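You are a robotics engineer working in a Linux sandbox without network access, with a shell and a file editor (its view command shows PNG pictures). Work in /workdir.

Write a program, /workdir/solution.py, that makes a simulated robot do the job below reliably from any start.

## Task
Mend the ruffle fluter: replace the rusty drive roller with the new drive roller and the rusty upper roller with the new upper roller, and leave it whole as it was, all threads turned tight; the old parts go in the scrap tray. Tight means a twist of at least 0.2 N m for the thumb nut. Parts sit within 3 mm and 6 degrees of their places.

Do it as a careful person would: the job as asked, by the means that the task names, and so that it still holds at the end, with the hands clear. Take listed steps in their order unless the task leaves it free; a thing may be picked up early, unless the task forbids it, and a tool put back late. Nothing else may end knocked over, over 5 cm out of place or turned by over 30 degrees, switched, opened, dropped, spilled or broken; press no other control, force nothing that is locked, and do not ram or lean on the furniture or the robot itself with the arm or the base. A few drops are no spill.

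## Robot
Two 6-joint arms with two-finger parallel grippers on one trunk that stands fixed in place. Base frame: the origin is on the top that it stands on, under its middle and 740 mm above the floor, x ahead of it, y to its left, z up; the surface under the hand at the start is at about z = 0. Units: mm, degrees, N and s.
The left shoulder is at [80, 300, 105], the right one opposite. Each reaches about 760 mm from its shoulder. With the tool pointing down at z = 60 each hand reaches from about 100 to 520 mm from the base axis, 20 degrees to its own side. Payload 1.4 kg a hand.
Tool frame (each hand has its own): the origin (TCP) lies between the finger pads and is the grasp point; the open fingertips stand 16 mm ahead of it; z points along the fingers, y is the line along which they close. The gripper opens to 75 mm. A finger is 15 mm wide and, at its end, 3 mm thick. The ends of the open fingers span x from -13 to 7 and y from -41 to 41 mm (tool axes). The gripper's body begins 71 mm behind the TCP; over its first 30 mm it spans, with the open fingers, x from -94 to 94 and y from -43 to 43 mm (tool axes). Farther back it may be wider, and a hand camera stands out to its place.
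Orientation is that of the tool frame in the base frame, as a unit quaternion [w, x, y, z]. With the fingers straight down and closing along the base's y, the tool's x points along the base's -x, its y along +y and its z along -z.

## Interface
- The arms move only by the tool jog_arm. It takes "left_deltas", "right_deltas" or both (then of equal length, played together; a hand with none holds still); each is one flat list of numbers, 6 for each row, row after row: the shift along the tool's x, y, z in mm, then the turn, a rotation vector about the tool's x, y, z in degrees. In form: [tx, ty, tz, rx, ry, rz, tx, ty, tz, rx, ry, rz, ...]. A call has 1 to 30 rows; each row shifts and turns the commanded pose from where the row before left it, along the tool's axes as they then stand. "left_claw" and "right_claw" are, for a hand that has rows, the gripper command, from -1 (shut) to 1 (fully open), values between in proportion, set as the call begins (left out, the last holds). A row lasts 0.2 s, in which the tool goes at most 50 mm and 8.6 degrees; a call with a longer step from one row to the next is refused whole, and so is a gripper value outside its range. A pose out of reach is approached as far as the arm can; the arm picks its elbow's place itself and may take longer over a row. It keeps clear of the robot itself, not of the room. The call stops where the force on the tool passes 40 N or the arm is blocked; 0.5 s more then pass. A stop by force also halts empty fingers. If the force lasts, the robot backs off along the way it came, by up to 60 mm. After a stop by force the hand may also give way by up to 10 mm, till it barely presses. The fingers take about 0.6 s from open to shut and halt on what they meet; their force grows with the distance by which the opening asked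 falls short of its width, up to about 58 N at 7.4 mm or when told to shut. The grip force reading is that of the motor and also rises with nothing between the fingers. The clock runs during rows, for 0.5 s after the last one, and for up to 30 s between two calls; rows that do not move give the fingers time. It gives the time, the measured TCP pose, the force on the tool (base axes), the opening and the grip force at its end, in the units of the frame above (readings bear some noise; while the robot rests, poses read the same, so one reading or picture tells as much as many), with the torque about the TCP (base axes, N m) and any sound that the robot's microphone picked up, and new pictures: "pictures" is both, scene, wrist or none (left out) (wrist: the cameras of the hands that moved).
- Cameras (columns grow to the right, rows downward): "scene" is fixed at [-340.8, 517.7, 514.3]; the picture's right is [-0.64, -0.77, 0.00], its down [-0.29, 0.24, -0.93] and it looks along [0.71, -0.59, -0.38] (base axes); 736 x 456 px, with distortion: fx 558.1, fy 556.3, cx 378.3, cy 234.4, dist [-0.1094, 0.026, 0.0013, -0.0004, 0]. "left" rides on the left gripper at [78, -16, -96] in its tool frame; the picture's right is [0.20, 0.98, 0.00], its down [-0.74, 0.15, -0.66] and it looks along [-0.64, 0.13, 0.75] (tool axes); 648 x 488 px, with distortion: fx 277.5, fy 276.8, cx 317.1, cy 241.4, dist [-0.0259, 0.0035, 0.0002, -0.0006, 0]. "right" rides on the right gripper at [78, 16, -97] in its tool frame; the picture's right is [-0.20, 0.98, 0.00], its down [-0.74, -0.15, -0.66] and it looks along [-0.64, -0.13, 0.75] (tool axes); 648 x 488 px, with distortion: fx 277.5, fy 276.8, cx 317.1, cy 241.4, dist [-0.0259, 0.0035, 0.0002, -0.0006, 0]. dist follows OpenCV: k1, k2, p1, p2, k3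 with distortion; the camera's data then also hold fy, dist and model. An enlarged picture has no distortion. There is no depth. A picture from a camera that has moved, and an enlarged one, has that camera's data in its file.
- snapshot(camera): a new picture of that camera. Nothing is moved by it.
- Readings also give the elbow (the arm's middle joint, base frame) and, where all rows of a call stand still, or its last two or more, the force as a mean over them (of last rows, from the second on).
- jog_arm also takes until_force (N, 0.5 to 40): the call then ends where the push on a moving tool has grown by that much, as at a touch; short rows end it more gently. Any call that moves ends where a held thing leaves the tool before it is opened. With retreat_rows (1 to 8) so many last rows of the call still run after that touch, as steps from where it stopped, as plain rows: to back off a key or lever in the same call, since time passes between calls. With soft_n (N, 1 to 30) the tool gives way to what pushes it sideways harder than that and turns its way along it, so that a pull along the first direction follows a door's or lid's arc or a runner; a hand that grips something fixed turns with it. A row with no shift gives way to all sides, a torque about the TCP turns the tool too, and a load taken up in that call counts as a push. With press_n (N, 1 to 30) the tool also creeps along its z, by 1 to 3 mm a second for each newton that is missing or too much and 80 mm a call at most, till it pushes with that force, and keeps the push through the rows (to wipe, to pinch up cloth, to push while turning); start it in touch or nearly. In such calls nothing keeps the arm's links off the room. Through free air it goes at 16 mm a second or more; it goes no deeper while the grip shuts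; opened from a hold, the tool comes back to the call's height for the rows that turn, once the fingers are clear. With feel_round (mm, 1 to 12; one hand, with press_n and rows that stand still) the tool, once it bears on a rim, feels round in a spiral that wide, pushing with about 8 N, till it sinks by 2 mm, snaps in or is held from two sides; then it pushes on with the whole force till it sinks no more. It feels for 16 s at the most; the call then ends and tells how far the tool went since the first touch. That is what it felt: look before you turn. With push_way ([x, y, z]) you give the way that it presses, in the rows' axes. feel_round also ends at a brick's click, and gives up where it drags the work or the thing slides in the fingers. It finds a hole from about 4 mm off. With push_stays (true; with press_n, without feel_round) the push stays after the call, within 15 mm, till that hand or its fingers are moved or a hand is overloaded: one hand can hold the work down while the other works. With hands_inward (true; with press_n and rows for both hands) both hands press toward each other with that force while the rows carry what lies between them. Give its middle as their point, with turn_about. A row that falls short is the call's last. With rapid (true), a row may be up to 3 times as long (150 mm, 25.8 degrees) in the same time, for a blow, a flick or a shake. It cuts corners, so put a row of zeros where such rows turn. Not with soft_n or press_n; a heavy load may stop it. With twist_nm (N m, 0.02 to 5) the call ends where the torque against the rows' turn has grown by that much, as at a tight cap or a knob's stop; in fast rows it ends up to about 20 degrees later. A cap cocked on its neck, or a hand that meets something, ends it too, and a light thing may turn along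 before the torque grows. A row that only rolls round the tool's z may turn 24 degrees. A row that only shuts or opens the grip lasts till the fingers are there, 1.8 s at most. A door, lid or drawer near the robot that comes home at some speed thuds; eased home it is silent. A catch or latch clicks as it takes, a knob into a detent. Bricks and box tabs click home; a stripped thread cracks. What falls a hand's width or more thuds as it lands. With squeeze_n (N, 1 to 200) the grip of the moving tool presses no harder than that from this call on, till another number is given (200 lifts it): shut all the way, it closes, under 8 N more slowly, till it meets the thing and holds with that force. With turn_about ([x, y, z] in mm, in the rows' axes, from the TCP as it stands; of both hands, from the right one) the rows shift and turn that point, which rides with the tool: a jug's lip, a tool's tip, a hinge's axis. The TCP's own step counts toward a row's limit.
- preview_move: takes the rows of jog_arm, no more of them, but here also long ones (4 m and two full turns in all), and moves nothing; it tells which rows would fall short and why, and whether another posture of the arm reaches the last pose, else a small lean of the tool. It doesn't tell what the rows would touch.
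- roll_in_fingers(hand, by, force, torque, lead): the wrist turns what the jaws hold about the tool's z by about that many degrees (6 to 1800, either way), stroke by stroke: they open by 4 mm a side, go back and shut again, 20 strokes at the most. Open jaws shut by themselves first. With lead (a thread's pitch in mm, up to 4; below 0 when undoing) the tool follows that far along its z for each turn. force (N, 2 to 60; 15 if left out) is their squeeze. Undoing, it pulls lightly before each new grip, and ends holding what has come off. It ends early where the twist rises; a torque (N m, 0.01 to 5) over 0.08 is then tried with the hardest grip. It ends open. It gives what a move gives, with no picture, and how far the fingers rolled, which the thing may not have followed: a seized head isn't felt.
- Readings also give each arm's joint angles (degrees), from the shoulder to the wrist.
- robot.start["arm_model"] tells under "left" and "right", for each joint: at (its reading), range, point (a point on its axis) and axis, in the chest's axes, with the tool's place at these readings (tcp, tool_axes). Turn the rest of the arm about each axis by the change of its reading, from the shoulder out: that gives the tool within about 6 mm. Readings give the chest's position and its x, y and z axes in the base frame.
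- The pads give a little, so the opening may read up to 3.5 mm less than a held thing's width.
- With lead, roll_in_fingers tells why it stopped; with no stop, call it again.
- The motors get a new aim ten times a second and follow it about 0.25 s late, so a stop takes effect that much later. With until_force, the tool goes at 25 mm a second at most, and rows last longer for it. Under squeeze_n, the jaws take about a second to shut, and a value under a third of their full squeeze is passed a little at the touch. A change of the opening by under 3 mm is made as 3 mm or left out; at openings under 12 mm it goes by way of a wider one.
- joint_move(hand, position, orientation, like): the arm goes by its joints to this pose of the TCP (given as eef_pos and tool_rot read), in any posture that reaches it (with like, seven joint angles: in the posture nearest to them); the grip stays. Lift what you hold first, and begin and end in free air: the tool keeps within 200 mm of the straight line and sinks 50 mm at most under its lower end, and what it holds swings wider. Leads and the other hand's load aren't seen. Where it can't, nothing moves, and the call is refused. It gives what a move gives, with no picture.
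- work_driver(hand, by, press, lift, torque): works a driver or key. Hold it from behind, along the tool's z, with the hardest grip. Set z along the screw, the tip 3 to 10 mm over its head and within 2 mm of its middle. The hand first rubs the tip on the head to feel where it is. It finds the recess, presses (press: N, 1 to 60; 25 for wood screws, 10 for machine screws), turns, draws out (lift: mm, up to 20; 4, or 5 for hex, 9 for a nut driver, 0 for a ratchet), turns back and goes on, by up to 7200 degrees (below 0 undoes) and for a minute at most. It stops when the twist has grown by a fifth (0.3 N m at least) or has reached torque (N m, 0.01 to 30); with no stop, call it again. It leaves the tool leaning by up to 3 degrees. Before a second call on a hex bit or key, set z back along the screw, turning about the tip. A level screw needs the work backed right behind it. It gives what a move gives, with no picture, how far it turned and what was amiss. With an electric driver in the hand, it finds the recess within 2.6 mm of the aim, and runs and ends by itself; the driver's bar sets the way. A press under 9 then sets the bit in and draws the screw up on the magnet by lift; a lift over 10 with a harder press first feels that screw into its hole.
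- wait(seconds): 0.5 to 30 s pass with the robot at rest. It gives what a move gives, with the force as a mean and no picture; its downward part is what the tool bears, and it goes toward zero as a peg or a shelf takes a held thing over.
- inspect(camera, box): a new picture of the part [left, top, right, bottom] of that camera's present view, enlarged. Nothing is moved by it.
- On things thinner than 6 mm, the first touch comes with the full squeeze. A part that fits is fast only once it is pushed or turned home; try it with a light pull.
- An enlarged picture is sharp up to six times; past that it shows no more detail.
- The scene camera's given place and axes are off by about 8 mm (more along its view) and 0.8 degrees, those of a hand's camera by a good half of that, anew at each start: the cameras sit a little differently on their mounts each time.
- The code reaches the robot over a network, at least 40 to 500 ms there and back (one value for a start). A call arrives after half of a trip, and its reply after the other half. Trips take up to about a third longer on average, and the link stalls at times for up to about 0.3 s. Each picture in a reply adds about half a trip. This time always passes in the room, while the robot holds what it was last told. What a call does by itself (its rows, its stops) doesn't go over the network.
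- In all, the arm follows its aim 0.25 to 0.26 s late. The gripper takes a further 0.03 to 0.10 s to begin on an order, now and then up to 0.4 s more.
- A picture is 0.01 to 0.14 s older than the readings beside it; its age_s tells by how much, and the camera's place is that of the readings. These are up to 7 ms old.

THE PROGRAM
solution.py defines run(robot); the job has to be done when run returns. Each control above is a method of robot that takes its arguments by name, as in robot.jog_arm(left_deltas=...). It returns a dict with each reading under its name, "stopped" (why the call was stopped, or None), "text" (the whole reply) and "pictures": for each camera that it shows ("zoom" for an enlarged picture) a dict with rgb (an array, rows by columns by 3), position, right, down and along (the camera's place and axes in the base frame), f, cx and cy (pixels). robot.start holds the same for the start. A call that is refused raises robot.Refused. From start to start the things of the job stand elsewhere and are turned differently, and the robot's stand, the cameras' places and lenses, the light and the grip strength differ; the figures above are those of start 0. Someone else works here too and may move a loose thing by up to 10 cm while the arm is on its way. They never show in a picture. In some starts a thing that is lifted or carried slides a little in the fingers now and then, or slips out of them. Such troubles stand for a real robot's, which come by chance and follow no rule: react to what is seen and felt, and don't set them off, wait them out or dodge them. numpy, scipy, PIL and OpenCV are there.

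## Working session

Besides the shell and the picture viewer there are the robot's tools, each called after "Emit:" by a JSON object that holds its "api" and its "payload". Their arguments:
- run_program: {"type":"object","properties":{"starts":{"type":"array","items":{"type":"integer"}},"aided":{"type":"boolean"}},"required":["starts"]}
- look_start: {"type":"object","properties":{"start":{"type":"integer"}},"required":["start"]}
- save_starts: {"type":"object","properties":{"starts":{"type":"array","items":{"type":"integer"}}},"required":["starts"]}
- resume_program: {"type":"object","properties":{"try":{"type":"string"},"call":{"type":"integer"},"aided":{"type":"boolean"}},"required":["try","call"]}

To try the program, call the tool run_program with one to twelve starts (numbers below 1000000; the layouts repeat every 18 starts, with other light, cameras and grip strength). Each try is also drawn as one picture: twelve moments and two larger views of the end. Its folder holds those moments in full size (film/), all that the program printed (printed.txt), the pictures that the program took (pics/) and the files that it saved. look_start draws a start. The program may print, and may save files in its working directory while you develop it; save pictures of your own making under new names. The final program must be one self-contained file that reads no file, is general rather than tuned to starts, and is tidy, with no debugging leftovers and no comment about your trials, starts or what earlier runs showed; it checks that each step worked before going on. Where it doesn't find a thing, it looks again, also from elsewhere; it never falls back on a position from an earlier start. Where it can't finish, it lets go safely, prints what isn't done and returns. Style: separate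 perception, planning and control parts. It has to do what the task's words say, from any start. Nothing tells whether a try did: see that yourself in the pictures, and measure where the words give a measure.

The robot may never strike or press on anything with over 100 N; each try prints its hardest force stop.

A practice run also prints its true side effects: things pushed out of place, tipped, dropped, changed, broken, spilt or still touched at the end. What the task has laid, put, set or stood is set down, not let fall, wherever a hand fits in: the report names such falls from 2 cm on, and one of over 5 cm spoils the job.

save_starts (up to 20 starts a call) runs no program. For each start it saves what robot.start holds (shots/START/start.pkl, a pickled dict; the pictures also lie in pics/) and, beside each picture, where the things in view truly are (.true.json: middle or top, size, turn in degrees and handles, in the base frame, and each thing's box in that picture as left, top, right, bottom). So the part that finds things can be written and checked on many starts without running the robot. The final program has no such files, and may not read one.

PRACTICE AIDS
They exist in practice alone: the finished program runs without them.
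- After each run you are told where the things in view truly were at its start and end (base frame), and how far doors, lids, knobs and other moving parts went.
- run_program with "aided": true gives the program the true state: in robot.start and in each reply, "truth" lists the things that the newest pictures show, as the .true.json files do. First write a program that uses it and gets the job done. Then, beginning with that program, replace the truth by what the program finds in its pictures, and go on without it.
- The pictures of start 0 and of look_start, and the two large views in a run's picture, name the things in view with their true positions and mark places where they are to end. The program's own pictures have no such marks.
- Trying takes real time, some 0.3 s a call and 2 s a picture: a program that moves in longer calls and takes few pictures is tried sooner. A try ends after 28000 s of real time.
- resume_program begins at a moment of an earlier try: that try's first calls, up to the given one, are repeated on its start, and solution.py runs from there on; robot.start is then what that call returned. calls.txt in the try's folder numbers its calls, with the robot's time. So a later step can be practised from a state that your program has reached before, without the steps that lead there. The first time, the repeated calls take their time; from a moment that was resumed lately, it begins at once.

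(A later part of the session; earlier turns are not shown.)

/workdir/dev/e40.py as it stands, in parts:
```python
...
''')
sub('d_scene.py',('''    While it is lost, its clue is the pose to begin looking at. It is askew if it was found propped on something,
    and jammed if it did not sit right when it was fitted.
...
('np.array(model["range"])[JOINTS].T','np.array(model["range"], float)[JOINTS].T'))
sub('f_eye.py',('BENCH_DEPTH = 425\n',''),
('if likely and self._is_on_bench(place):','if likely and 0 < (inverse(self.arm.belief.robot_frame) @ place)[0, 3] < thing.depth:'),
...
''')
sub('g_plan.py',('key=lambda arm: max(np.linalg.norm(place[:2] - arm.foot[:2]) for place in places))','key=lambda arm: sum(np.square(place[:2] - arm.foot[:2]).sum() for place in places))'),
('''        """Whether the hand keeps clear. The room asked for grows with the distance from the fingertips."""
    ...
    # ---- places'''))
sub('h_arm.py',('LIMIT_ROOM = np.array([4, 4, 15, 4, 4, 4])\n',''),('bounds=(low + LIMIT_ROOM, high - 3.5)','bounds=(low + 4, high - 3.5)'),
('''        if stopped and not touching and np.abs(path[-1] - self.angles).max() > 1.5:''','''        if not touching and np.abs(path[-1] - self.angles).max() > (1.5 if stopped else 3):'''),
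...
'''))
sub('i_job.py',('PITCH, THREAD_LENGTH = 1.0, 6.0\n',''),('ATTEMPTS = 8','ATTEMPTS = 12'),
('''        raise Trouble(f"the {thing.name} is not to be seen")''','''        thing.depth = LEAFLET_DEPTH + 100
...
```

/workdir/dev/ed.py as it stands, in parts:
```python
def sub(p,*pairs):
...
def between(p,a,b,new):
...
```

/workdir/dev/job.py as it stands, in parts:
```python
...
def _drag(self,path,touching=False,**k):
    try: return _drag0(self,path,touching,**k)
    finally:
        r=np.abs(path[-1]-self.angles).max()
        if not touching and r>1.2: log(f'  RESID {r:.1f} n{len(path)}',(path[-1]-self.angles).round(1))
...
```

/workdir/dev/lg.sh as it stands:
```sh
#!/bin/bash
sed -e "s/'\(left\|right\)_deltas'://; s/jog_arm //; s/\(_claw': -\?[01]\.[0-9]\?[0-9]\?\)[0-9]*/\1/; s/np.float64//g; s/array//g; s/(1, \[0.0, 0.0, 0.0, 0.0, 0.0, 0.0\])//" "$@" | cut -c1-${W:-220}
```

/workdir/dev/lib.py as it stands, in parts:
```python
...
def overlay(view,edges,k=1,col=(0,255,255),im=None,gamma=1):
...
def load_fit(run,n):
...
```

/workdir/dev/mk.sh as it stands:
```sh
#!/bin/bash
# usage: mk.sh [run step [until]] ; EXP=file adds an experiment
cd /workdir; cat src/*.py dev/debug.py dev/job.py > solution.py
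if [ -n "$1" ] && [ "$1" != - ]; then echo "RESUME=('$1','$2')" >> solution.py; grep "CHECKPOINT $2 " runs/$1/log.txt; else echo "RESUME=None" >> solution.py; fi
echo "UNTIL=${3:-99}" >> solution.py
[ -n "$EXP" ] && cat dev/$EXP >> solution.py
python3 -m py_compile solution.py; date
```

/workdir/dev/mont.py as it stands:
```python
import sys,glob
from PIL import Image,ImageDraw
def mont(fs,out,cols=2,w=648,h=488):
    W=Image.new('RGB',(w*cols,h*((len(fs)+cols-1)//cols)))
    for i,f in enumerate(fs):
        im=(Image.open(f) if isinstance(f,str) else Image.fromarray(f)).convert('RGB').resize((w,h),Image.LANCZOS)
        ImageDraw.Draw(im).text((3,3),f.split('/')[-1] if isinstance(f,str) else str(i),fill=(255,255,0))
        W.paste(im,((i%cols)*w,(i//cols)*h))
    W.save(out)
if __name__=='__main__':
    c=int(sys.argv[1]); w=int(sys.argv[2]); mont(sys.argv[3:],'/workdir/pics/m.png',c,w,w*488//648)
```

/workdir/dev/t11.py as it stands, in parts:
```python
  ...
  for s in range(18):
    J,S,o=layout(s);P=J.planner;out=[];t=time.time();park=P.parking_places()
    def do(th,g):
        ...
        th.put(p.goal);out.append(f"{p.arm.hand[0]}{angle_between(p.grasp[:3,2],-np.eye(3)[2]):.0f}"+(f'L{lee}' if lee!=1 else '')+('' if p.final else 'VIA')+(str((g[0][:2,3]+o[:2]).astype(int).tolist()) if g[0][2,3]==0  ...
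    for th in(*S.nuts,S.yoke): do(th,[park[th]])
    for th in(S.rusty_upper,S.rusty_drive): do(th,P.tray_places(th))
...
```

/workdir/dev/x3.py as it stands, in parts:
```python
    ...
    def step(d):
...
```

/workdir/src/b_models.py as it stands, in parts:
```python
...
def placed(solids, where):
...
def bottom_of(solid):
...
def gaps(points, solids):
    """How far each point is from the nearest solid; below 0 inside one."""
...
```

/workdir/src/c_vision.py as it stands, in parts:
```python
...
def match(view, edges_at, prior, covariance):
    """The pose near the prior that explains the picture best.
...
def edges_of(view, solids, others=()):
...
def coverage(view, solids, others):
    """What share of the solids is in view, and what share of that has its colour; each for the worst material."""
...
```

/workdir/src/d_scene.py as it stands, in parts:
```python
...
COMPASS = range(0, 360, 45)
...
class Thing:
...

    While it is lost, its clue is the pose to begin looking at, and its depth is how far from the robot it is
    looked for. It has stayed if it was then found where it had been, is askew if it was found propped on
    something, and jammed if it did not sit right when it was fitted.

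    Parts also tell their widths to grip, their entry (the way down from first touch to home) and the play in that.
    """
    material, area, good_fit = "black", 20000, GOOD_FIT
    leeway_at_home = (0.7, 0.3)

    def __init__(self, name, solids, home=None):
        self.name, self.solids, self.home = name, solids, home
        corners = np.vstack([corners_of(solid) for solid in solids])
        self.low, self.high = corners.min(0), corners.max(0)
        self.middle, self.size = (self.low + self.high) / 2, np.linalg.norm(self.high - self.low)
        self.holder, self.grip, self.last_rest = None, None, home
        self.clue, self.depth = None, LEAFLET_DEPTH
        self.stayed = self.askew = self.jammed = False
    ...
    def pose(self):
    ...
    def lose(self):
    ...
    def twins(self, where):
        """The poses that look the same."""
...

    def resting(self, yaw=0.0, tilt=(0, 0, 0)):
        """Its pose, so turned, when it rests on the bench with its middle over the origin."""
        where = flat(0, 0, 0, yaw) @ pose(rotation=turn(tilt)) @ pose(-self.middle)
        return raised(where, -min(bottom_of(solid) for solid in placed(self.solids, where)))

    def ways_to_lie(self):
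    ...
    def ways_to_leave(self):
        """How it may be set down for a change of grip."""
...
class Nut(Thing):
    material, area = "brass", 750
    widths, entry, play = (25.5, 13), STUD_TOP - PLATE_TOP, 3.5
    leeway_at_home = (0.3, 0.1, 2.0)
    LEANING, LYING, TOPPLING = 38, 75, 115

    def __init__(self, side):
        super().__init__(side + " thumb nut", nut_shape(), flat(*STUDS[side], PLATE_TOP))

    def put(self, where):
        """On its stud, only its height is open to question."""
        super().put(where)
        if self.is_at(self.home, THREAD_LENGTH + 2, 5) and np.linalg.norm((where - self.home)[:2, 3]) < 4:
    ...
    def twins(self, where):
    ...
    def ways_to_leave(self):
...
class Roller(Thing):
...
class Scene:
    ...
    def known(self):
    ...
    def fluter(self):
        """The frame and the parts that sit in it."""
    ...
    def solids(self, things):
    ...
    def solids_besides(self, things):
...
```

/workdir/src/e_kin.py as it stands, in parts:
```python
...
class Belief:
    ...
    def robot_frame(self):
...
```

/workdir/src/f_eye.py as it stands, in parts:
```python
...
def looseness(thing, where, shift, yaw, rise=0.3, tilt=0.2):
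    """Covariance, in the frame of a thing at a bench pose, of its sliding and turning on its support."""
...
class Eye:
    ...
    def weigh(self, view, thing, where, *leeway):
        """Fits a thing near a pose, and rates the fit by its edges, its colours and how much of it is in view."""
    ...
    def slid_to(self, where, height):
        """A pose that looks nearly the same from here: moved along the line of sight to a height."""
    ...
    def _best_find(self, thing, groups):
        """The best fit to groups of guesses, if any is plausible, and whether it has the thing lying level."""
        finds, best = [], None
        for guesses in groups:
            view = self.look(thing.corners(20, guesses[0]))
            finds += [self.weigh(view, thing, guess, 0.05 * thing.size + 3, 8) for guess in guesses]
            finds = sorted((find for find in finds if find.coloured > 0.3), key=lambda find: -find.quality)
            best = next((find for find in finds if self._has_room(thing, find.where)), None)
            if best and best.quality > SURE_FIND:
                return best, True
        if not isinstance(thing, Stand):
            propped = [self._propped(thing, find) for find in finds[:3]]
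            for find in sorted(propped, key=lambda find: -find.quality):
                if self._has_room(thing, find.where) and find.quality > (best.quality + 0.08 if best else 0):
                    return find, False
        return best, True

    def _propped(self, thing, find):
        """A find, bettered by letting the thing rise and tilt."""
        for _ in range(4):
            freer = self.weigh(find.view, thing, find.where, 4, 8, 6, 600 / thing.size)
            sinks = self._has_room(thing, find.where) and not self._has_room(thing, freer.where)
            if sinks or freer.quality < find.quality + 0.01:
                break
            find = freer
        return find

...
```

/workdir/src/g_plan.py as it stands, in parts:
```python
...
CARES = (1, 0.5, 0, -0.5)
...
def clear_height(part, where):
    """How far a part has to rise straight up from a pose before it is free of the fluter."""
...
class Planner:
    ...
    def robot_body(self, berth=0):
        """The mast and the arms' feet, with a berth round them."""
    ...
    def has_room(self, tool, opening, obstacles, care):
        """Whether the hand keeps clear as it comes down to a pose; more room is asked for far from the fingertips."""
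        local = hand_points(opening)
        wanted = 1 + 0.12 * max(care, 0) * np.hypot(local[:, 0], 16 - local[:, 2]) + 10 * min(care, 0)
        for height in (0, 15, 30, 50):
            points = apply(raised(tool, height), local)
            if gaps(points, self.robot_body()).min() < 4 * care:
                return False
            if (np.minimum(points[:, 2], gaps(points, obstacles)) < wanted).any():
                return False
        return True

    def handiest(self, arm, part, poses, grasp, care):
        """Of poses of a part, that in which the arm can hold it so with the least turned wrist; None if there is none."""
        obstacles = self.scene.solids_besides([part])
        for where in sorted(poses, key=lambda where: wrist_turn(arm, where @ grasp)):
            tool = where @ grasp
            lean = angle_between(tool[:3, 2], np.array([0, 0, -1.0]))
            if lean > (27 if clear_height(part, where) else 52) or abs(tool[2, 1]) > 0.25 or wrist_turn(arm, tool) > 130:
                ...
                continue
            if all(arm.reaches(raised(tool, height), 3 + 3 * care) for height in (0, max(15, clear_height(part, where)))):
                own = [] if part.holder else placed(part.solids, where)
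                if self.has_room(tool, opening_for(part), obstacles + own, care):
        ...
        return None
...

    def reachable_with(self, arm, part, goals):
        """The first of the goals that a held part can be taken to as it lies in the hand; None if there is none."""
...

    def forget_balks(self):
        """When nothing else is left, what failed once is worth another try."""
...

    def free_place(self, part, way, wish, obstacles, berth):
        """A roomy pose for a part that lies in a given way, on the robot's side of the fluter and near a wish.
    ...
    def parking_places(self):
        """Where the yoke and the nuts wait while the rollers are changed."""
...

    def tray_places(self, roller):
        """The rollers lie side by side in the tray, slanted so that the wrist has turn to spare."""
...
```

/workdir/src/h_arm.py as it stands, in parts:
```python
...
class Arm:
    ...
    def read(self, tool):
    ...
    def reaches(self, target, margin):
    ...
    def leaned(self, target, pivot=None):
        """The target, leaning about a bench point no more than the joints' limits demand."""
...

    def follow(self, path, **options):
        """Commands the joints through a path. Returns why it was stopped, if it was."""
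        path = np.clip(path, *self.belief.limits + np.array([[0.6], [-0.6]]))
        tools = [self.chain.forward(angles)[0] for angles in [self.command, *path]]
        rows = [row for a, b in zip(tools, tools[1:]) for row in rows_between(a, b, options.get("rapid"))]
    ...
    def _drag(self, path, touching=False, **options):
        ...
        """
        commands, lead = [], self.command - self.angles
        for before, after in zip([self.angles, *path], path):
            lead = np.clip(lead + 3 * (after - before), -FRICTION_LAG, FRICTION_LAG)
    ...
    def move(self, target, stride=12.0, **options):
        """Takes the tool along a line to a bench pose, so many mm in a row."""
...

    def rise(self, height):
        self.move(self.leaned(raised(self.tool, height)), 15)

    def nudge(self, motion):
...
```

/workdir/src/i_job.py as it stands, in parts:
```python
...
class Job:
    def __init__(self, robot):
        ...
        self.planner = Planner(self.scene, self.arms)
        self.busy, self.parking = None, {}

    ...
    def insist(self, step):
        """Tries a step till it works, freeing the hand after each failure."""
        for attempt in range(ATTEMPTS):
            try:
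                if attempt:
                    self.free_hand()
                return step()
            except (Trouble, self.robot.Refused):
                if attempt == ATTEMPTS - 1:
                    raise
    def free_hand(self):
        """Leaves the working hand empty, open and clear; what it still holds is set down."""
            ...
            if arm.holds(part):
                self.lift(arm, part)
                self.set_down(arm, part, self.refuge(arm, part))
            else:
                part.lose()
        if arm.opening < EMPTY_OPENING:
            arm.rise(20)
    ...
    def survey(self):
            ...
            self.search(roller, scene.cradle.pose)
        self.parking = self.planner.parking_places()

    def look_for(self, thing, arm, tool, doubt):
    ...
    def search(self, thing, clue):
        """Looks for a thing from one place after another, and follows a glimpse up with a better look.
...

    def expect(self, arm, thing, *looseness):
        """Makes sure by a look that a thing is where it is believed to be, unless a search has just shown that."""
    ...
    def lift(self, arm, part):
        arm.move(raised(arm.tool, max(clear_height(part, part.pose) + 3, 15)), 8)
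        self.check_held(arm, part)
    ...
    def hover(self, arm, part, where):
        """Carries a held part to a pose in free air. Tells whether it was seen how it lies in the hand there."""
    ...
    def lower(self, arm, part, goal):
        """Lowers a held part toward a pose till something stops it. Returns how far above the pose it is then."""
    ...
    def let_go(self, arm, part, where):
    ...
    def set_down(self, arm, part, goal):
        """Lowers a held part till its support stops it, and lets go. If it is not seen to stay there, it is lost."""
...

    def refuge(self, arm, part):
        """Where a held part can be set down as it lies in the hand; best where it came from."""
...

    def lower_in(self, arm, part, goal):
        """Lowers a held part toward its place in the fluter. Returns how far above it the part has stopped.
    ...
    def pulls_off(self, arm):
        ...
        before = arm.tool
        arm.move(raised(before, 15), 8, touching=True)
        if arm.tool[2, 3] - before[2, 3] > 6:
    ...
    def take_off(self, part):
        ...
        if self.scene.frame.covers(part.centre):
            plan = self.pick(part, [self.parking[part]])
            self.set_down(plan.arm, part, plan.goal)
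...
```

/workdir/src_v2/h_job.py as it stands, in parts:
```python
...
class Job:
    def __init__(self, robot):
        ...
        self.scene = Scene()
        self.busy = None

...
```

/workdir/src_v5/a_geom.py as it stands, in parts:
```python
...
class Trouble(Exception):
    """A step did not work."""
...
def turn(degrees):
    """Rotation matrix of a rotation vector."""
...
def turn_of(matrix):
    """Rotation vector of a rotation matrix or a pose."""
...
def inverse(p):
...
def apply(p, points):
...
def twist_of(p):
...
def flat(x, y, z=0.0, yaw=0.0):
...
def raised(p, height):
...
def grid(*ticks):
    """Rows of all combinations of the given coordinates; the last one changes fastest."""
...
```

```bash
cd /workdir; n=$(grep -n "INJECT drop 0.6" runs/029_start59/log.txt | head -1 | cut -d: -f1); sed -n "$((n+70)),\$p" runs/029_start59/log.txt | W=200 dev/lg.sh | grep -v "  fit" | head -30 | sed 's/ M\[.*\] op/ op/'; python3 dev/mont.py 3 480 runs/029_start59/fits/{138,139,145,146,154,158}.jpg
```

```text
  = sight new upper roller [66.1, 162.0, 13.7] [65.8, 162.3, 13.8, 0.0, 0.0, 13.1]  err[6.8, -2.7, -9.2] tilt99 
>>> pick new upper roller ([0.0, 0.0, 80.0, 0.0, 0.0, 0.0])
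>>>> reach_for new upper roller ([0.0, 0.0, 80.0, 0.0, 0.0, 0.0])
  = transfer (left,[-0.0, 1.9, 5.7, 117.6, 117.6, -18.6],[0.0, 0.0, 80.0, -0.0, 0.0, -0.0],True)
  #388 t719.3 {'left_claw': 0.28,  } -> p[292.6, 163.8, 187.1] F[3.1, -1.5, 2.1] op47.9 g0.0  
  #389 t723.1 { (14, [-19.9, 5.2, 136.8, 11.2, -7.6, 43.8])} -> p[327.5, 122.2, 61.5] F[1.2, 0.8, 3.1] op47.9 g0.0  
  = spot new upper roller True [61.4, 167.2, 13.8, 0.0, 0.0, 13.6]  err[2.4, 2.2, -9.2] tilt99 
  #391 t726.0 { (4, [21.8, -0.1, 40.6, -0.2, 0.0, -2.1])} -> p[321.9, 128.2, 16.2] F[1.7, -1.4, 2.7] op47.9 g0.1  
  = spot new upper roller False [61.4, 167.2, 13.8, 0.0, 0.0, 13.6]  err[2.4, 2.2, -9.2] tilt99 
  #393 t727.8 {'left_claw': -1.0,  } -> p[321.3, 128.3, 15.1] F[0.8, -1.9, 3.3] op27.4 g58.0  
>>>> lift left new upper roller
  #394 t728.9 { (2, [-8.7, -0.5, -23.3, -0.6, -0.7, 0.3])} -> p[314.2, 132.4, 21.3] F[0.5, 0.4, -5.6] op27.4 g58.4  
>>> seat left new upper roller [0.0, 0.0, 80.0, -0.0, 0.0, -0.0]
>>>> hover left new upper roller [0.0, 0.0, 130.0, -0.0, 0.0, -0.0]
  #395 t732.9 { (17, [-179.8, -83.5, -53.7, 1.4, 1.2, 14.2])} -> p[269.6, -34.5, 128.7] F[7.6, -9.5, 2.0] op27.4 g58.2  
  = gauge new upper roller True [0.5, -11.3, 142.2, 16.9, -0.5, 3.3]  err[-3.5, -8.3, 10.2] tilt101 grip [-15.7, -0.7, -5.3, -110.9, -105.5, 33.4]
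  #397 t735.7 { (3, [20.8, 2.2, 31.8, 1.6, -17.0, 3.6])} -> p[270.1, -25.7, 97.2] F[5.0, -7.2, 2.1] op27.4 g58.3  
  = gauge new upper roller True [2.1, 5.9, 129.1, 7.2, -1.4, 0.7]  err[-1.9, -3.1, 23.1] tilt87 grip [-23.8, -0.9, -19.8, -107.5, -101.0, 39.3]
!! seat the new upper roller lies badly in the hand call 399
>> free_hand
  #400 t739.4 { (1, [0.4, 0.4, -0.2, -0.4, 1.0, -0.1])} -> p[270.0, -25.5, 96.8] F[-2.0, 0.1, -2.2] op27.0 g57.7  
>>> lift left new upper roller
  #401 t740.4 { (2, [-10.9, -1.1, -18.0, -0.3, -0.4, 0.2])} -> p[266.7, -21.2, 105.8] F[-0.2, -0.1, -7.0] op27.0 g58.3  
>>> refuge left new upper roller
!! refuge there is no place to set the new upper roller down call 401
>> free_hand
  #402 t746.0 { (1, [5.7, -1.5, 6.6, 0.8, 0.8, -0.6])} -> p[266.5, -21.5, 105.7] F[0.8, -0.6, -2.7] op27.0 g57.4  
>>> lift left new upper roller
  #403 t747.1 { (2, [-10.6, -1.5, -18.1, -0.2, -0.3, 0.2])} -> p[265.9, -19.9, 119.6] F[0.6, 0.2, -5.8] op27.0 g57.9  
>>> refuge left new upper roller
```

View /workdir/pics/m.png

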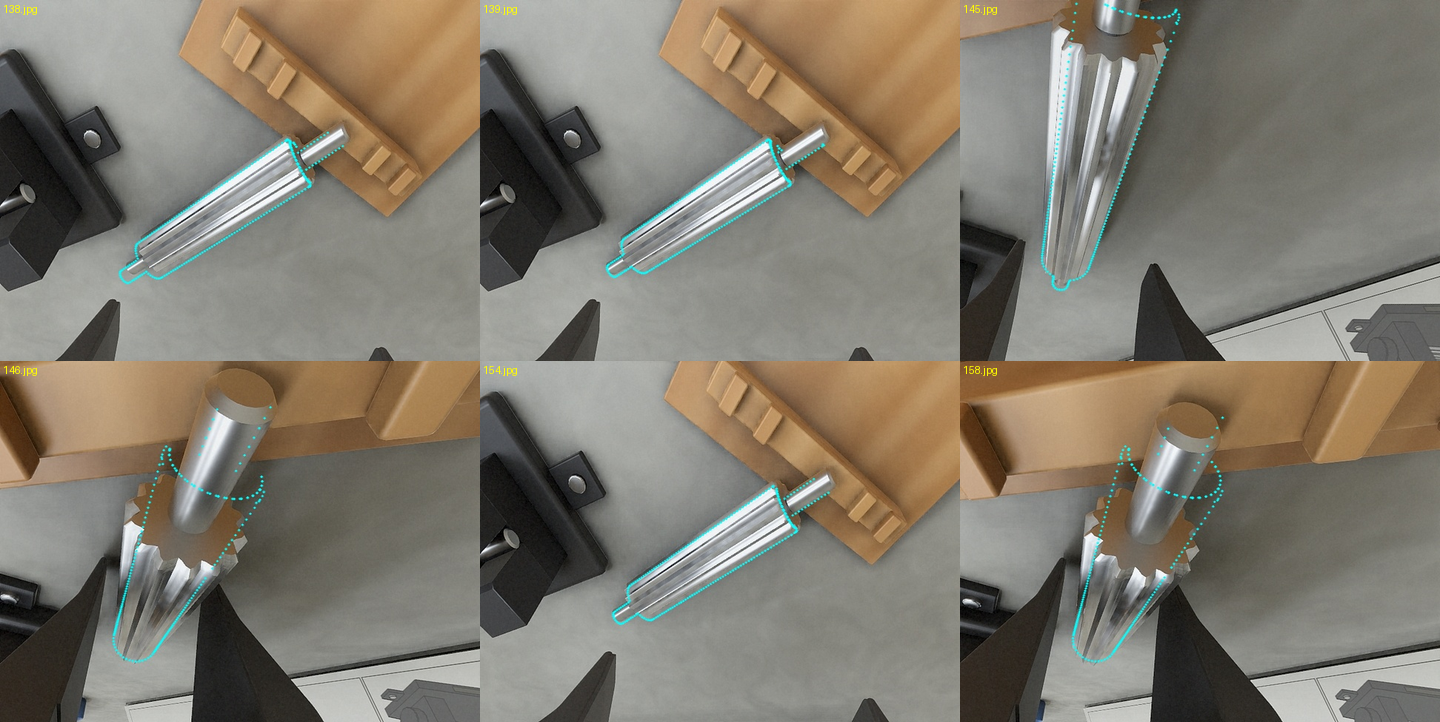

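```bash
cd /workdir; f=$(grep -l "held up call 787" runs/029*/log.txt); echo $f; n=$(grep -n "held up call 787" $f | cut -d: -f1); sed -n "$((n-9)),$((n+3))p" $f | W=220 dev/lg.sh | grep -v "  fit"; grep -B3 "= gauge new upper" runs/029_start59/log.txt | grep "  fit" | cut -c1-120; python3 dev/mont.py 3 480 runs/029_start59/fits/{159,160,162}.jpg
```

```text
runs/029_start53/log.txt
  #784 t1286.4 { (1, [0.4, -1.2, -16.9, 1.1, -0.3, 0.5])} -> p[173.1, 121.6, 30.2] F[-2.5, -12.5, -2.8] M[0.1, 0.0, -0.03] op24.8 g49.9  
>>> lift right right thumb nut
  #785 t1287.5 { (2, [0.7, 2.6, -18.1, -0.3, 0.2, 0.0])} -> p[173.6, 122.6, 46.1] F[0.0, -4.4, -2.0] M[0.09, -0.03, 0.02] op24.8 g49.9  
>>> refuge right right thumb nut
>>> set_down right right thumb nut [-120.0, 100.0, 0.0, 0.0, 0.0, 15.0]
>>>> hover right right thumb nut [-120.0, 100.0, 25.0, 0.0, 0.0, 15.0]
  #786 t1304.5 { (30, [-1.7, -7.7, -13.7, 20.2, -6.4, 134.2])} -> p[199.3, 105.9, 87.3] F[1.2, 2.2, 15.3] M[-0.37, -1.01, -0.33] op24.8 g49.6  
  #787 t1305.3 { (1, [0.1, -2.7, 19.5, 0.8, 0.2, -0.1])} -> p[200.4, 105.8, 84.4] F[-2.9, -1.1, 19.6] M[-0.41, -1.55, -0.47] op24.8 g50.2  
  RESID 4.2 n30 [-0.5  4.2  2.9 -3.6 -2.3  0.3]
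!! hover the right arm was held up call 787
>> free_hand
  #788 t1306.1 { (1, [-4.0, 5.8, -46.8, -3.0, -3.1, -0.2])} -> p[200.2, 105.5, 87.0] F[0.6, 1.3, 2.5] M[-0.23, -0.24, 0.0] op24.8 g50.3  
>>> lift right right thumb nut
  fit159 score 0.34 n146 f348 d[ 0.1 -0.7  1.2 -2.1  0.   0.1] sd[0.5 0.9 0.8 0.6 0.6 0.4] 0.9s
  fit160 score 0.67 n133 f348 d[ -0.7 -11.5  15.6  15.8  -0.1   2.8] sd[0.5 1.  0.3 0.3 1.1 0.4] 2.0s
  fit161 score 0.62 n230 f278 d[-1.7 -5.5  4.5 -0.6 -0.2 -0.3] sd[0.2 0.3 0.3 0.2 0.2 0.1] 2.1s
  fit162 score 0.59 n138 f275 d[ 0.2  0.9  0.4  1.2 -0.  -0.2] sd[0.5 1.1 0.2 0.3 0.6 0.4] 0.7s
  fit163 score 0.67 n108 f275 d[-0.2  1.4 16.5  6.4 -0.5  0.8] sd[0.6 1.1 0.3 0.3 1.1 0.5] 2.0s
```

View /workdir/pics/m.png

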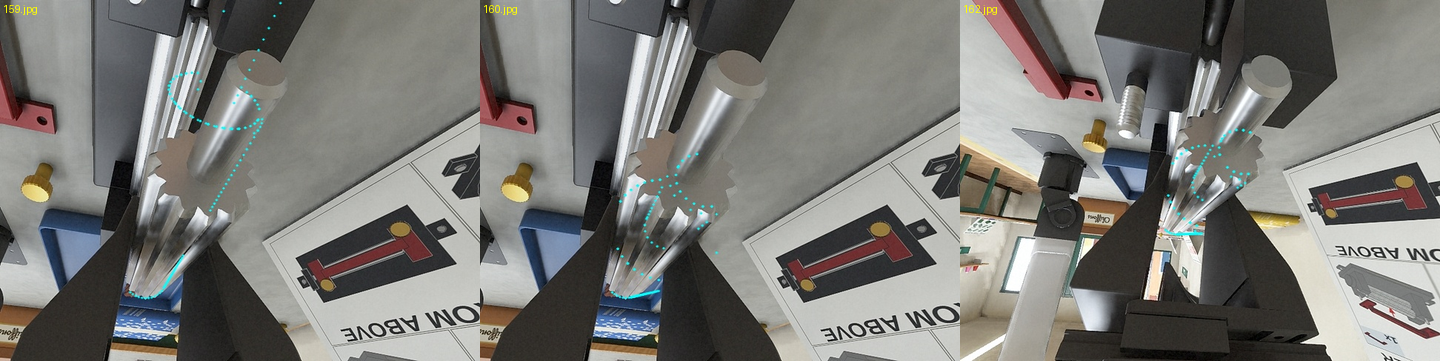

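```bash
cd /workdir/dev && cat > e41.py <<'E'
from ed import *
sub('d_scene.py',('''    def resting(self, yaw=0.0, tilt=(0, 0, 0)):
        """Its pose, so turned, when it rests on the bench with its middle over the origin."""
        where = flat(0, 0, 0, yaw) @ pose(rotation=turn(tilt)) @ pose(-self.middle)
        return raised(where, -min(bottom_of(solid) for solid in placed(self.solids, where)))
''','''    def bottom(self, where):
        return min(bottom_of(solid) for solid in placed(self.solids, where))

    def resting(self, yaw=0.0, tilt=(0, 0, 0)):
        """Its pose, so turned, when it rests on the bench with its middle over the origin."""
        where = flat(0, 0, 0, yaw) @ pose(rotation=turn(tilt)) @ pose(-self.middle)
        return raised(where, -self.bottom(where))
'''),
('''    leeway_at_home = (0.7, 0.3)
''','''    leeway_at_home, seesaw_tilts = (0.7, 0.3), (-16, -8, 8, 16)
'''),
('''    leeway_at_home = (0.3, 0.1, 2.0)
''','''    leeway_at_home, seesaw_tilts = (0.3, 0.1, 2.0), ()
'''))
sub('f_eye.py',('''        if not isinstance(thing, Stand):
            propped = [self._propped(thing, find) for find in finds[:3]]
            for find in sorted(propped, key=lambda find: -find.quality):
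''','''        if finds and not isinstance(thing, Stand):
            finds = sorted(finds[:3] + self._seesawed(thing, finds[0]), key=lambda find: -find.quality)
            for find in sorted((self._propped(thing, find) for find in finds[:3]), key=lambda find: -find.quality):
'''),
('''    def _propped(self, thing, find):''','''    def _seesawed(self, thing, find):
        """Fits that look like a find, but have one end of a long thing lying on something higher."""
        finds = []
        for tilt in thing.seesaw_tilts:
            where = find.where @ pose(thing.middle, turn((tilt, 0, 0))) @ pose(-thing.middle)
            where = self.slid_to(where, where[2, 3] + thing.bottom(find.where) - thing.bottom(where))
            finds.append(self.weigh(find.view, thing, where, 6, 4, 1.5, 2.5))
        return finds

    def _propped(self, thing, find):'''))
between('g_plan.py','    def reachable_with(','    def forget_balks','''    def reachable_with(self, arm, part, goals, cares=CARES):
        """The first of the goals that a held part can be taken to as it lies in the hand; None if there is none."""
        for care in cares:
            for goal in goals:
                where = self.handiest(arm, part, part.twins(goal), inverse(part.grip), care)
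                if where is not None:
                    return where
        self.forget_balks()
        return None

    def refuge(self, arm, part):
        """Where a held part can be set down, even if it is not known well how it lies in the hand."""
        came_from = [] if clear_height(part, part.last_rest) else [part.last_rest]
        ways = part.ways_to_leave() + [part.resting(yaw, turn_of(part.pose)) for yaw in COMPASS]
        places = self.resting_places(part, ways, grid((-115, -170), (100, -100, 0, 200, -200)))
        goal = self.reachable_with(arm, part, came_from + places, (*CARES, -3))
        if goal is None:
            raise Trouble(f"there is no place to set the {part.name} down")
        return goal

''')
between('g_plan.py','    def free_place(','    def tray_places','''    def free_places(self, part, way, wishes, obstacles, berth):
        """For each wish, a roomy pose near it, on the robot's side of the fluter, of a part that lies in a given way.

        Each pose comes with how much room there is round it.
        """
        ticks = [np.linspace(low, high, 2 + int((high - low) / 25)) for low, high in zip(part.low, part.high)]
        body = np.unique(np.round(apply(way, grid(*ticks)) * (1, 1, 0) + (0, 0, 3)), axis=0)
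        places = grid(range(-190, -70, 10), range(-280, 281, 10), 0)
        room = gaps((places[:, None] + body).reshape(-1, 3), obstacles + self.robot_body(berth))
        room = np.minimum(room.reshape(len(places), -1).min(1), 35)
        chosen = [np.argmax(room - 0.1 * np.linalg.norm(places[:, :2] - wish, axis=1)) for wish in wishes]
        return [(flat(*places[index]) @ way, room[index]) for index in dict.fromkeys(chosen)]

    def parking_place(self, part):
        """Where the yoke or a nut waits while the rollers are changed, leaving room for those still to come."""
        middle = self.arms[0].belief.robot_frame[1, 3] / 2
        places, obstacles = {}, self.scene.solids(self.scene.known())
        for other in (self.scene.yoke, *self.scene.nuts):
            if other is part or other in self.scene.fluter():
                wish = (-115, middle + 1.9 * other.home[1, 3])
                places[other] = self.free_places(other, other.resting(), [wish], obstacles, 78)[0][0]
                obstacles += placed(other.solids, places[other])
        return places[part]

    def resting_places(self, part, ways, wishes=((-115, 100), (-115, -100))):
        """Poses in which a part can be left for a while, lying in one of the given ways."""
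        obstacles = self.scene.solids_besides([part])
        poses = [where for way in ways for where, room in self.free_places(part, way, wishes, obstacles, 50) if room > 15]
        if isinstance(part, Roller):
            poses += self.tray_places(part)
        return poses

''')
sub('g_plan.py',('''            if all(arm.reaches(raised(tool, height), 3 + 3 * care) for height in (0, max(15, clear_height(part, where)))):
''','''            margin, rise = max(1.5, 3 + 3 * care), max(15, clear_height(part, where))
            if arm.reaches(tool, margin) and arm.reaches(raised(tool, rise), margin):
'''),('< 4 * care:','< max(4 * care, -2):'))
sub('h_arm.py',('''    def follow(self, path, **options):
        """Commands the joints through a path. Returns why it was stopped, if it was."""
        path = np.clip(path, *self.belief.limits + np.array([[0.6], [-0.6]]))
''','''    def _within_limits(self, path):
        low, high = self.belief.limits
        return np.clip(path, low + 0.6, high - 0.6)

    def follow(self, path, **options):
        """Commands the joints through a path. Returns why it was stopped, if it was."""
        path = self._within_limits(path)
'''),
('''        commands, lead = [], self.command - self.angles
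''','''        path, commands, lead = self._within_limits(path), [], self.command - self.angles
'''),
('''    def rise(self, height):
        self.move(self.leaned(raised(self.tool, height)), 15)
''','''    def rise(self, height, stride=15, **options):
        self.move(self.leaned(raised(self.tool, height)), stride, **options)
'''))
sub('i_job.py',('self.busy, self.parking = None, {}','self.busy = None'),
('''        """Tries a step till it works, freeing the hand after each failure."""
''','''        """Tries a step till it works, freeing the hand after each failure and taking stock after several."""
'''),
('''                    self.free_hand()
                return step()''','''                    self.free_hand()
                if attempt % 4 == 3:
                    self.take_stock()
                return step()'''),
('''                self.lift(arm, part)
                self.set_down(arm, part, self.refuge(arm, part))
            else:
                part.lose()
''','''                self.put_aside(arm, part)
            part.lose()
'''),
('''        self.parking = self.planner.parking_places()
''',''),
('''    def expect(self, arm, thing''','''    def take_stock(self):
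        """Looks again at every loose thing, in case one has been moved into the way."""
        for thing in self.scene.known():
            if thing not in self.scene.fluter():
                with suppress(Trouble):
                    self.search(thing, thing.pose)

    def expect(self, arm, thing'''),
('arm.move(raised(arm.tool, max(clear_height(part, part.pose) + 3, 15)), 8)','arm.rise(max(clear_height(part, part.pose) + 3, 15), 8)'),
('arm.move(raised(before, 15), 8, touching=True)','arm.rise(15, 8, touching=True)'),
('[self.parking[part]]','[self.planner.parking_place(part)]'))
between('i_job.py','    def refuge(','    def lower_in','''    def put_aside(self, arm, part):
        """Gets a held part out of the hand, feeling for the bench from well above."""
        goal = self.planner.refuge(arm, part)
        self.lift(arm, part)
        self.hover(arm, part, raised(goal, 40))
        self.lower(arm, part, goal)
        self.let_go(arm, part, part.pose)

''')
E
python3 e41.py; sed -i 's/;park=P.parking_places()//; s/\[park\[th\]\]/[P.parking_place(th)]/' t11.py; python3 t11.py | cut -c1-200 | head -8; python3 - <<'E'
import re
s=open('/workdir/dev/job.py').read()
s=s.replace("r=np.abs(path[-1]-self.angles).max()","path=self._within_limits(path);r=np.abs(path[-1]-self.angles).max()")
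open('/workdir/dev/job.py','w').write(s)
E
```

```text
0 [ 310. -100.] l12[120, 140] r3[210, -190] r5[190, -50] r10 r10 l18 l18 r5 l12 r3 1.7
1 [310. -50.] l6[190, 110] r6[190, -170] r5[190, -30] r10 r10 l10 l10 r5 l6 r6 1.3
2 [ 310. -100.] l12[190, 90] r3[210, -190] r5[190, -50] r10 r10 l18 l18 r5 l12 r3 1.6
3 [310. -50.] l6[120, 120] r6[190, -170] r5[190, -30] r10 r10 l10 l10 r5 l6 r6 1.3
4 [310.  50.] l3[200, 170] r9[150, -120] l5[190, 20] r10 r10 l10 l10 l5 l3 r9 1.2
5 [260. -50.] l6[140, 120] r3[160, -150] r5[160, -20] r10 r10 l10 l10 r5 l6 r3 1.1
6 [310.   0.] l6[190, 140] r6[150, -140] l10[190, 0] r10 r10 l10 l10 l10 l6 r6 1.3
7 [260.   0.] l3[160, 140] r3[120, -130] l5[160, 0] r10 r10 l10 l10 l5 l3 r3 0.8
```

```bash
cd /workdir/dev && cat > t38.py <<'E'
from lib import *
v,sol,oth,prior,cov,found=load_fit('029_start59',138)
th=Roller(False,False);W=flat(66.4,161.9,13.8,13);cam=W@inverse(found.pose);ims=[]
for tilt in (-16,-8,8,16):
    w=W@pose(th.middle,turn((tilt,0,0)))@pose(-th.middle);h=w[2,3]+th.bottom(W)-th.bottom(w)
    s=w[:3,3]-cam[:3,3];w=pose(s*(h-w[2,3])/s[2])@w
    m=match(v,edges_of(v,sol,oth),inverse(cam)@w,looseness(th,w,6,4,1.5,2.5))
    print(tilt,round(m.score,2),m.count,twist_of(cam@m.pose).round(1),coverage(v,placed(sol,m.pose),oth).round(2))
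    ims.append(cv2.resize(overlay(v,edges_of(v,sol,oth)(m.pose)),(370,278)))
cv2.imwrite('/workdir/pics/m.png',np.hstack(ims)[...,::-1])
E
python3 t38.py
```

```text
-16 0.44 183 [ 60.4 165.7  28.6 -17.3  -1.8   6.9] [0.97 0.81]
-8 0.46 197 [ 64.2 160.7  21.1  -9.5  -1.    9.6] [0.99 0.84]
8 0.59 288 [ 61.3 166.9  21.9   8.9   1.1  17.1] [1.   0.92]
16 0.45 288 [ 58.4 168.8  28.8  11.3   1.5  18.2] [1.   0.89]
```

```bash
cd /workdir; rm -rf dev/claims; mkdir dev/claims; EXP=x8.py dev/mk.sh -
```

```text
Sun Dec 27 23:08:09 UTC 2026
```

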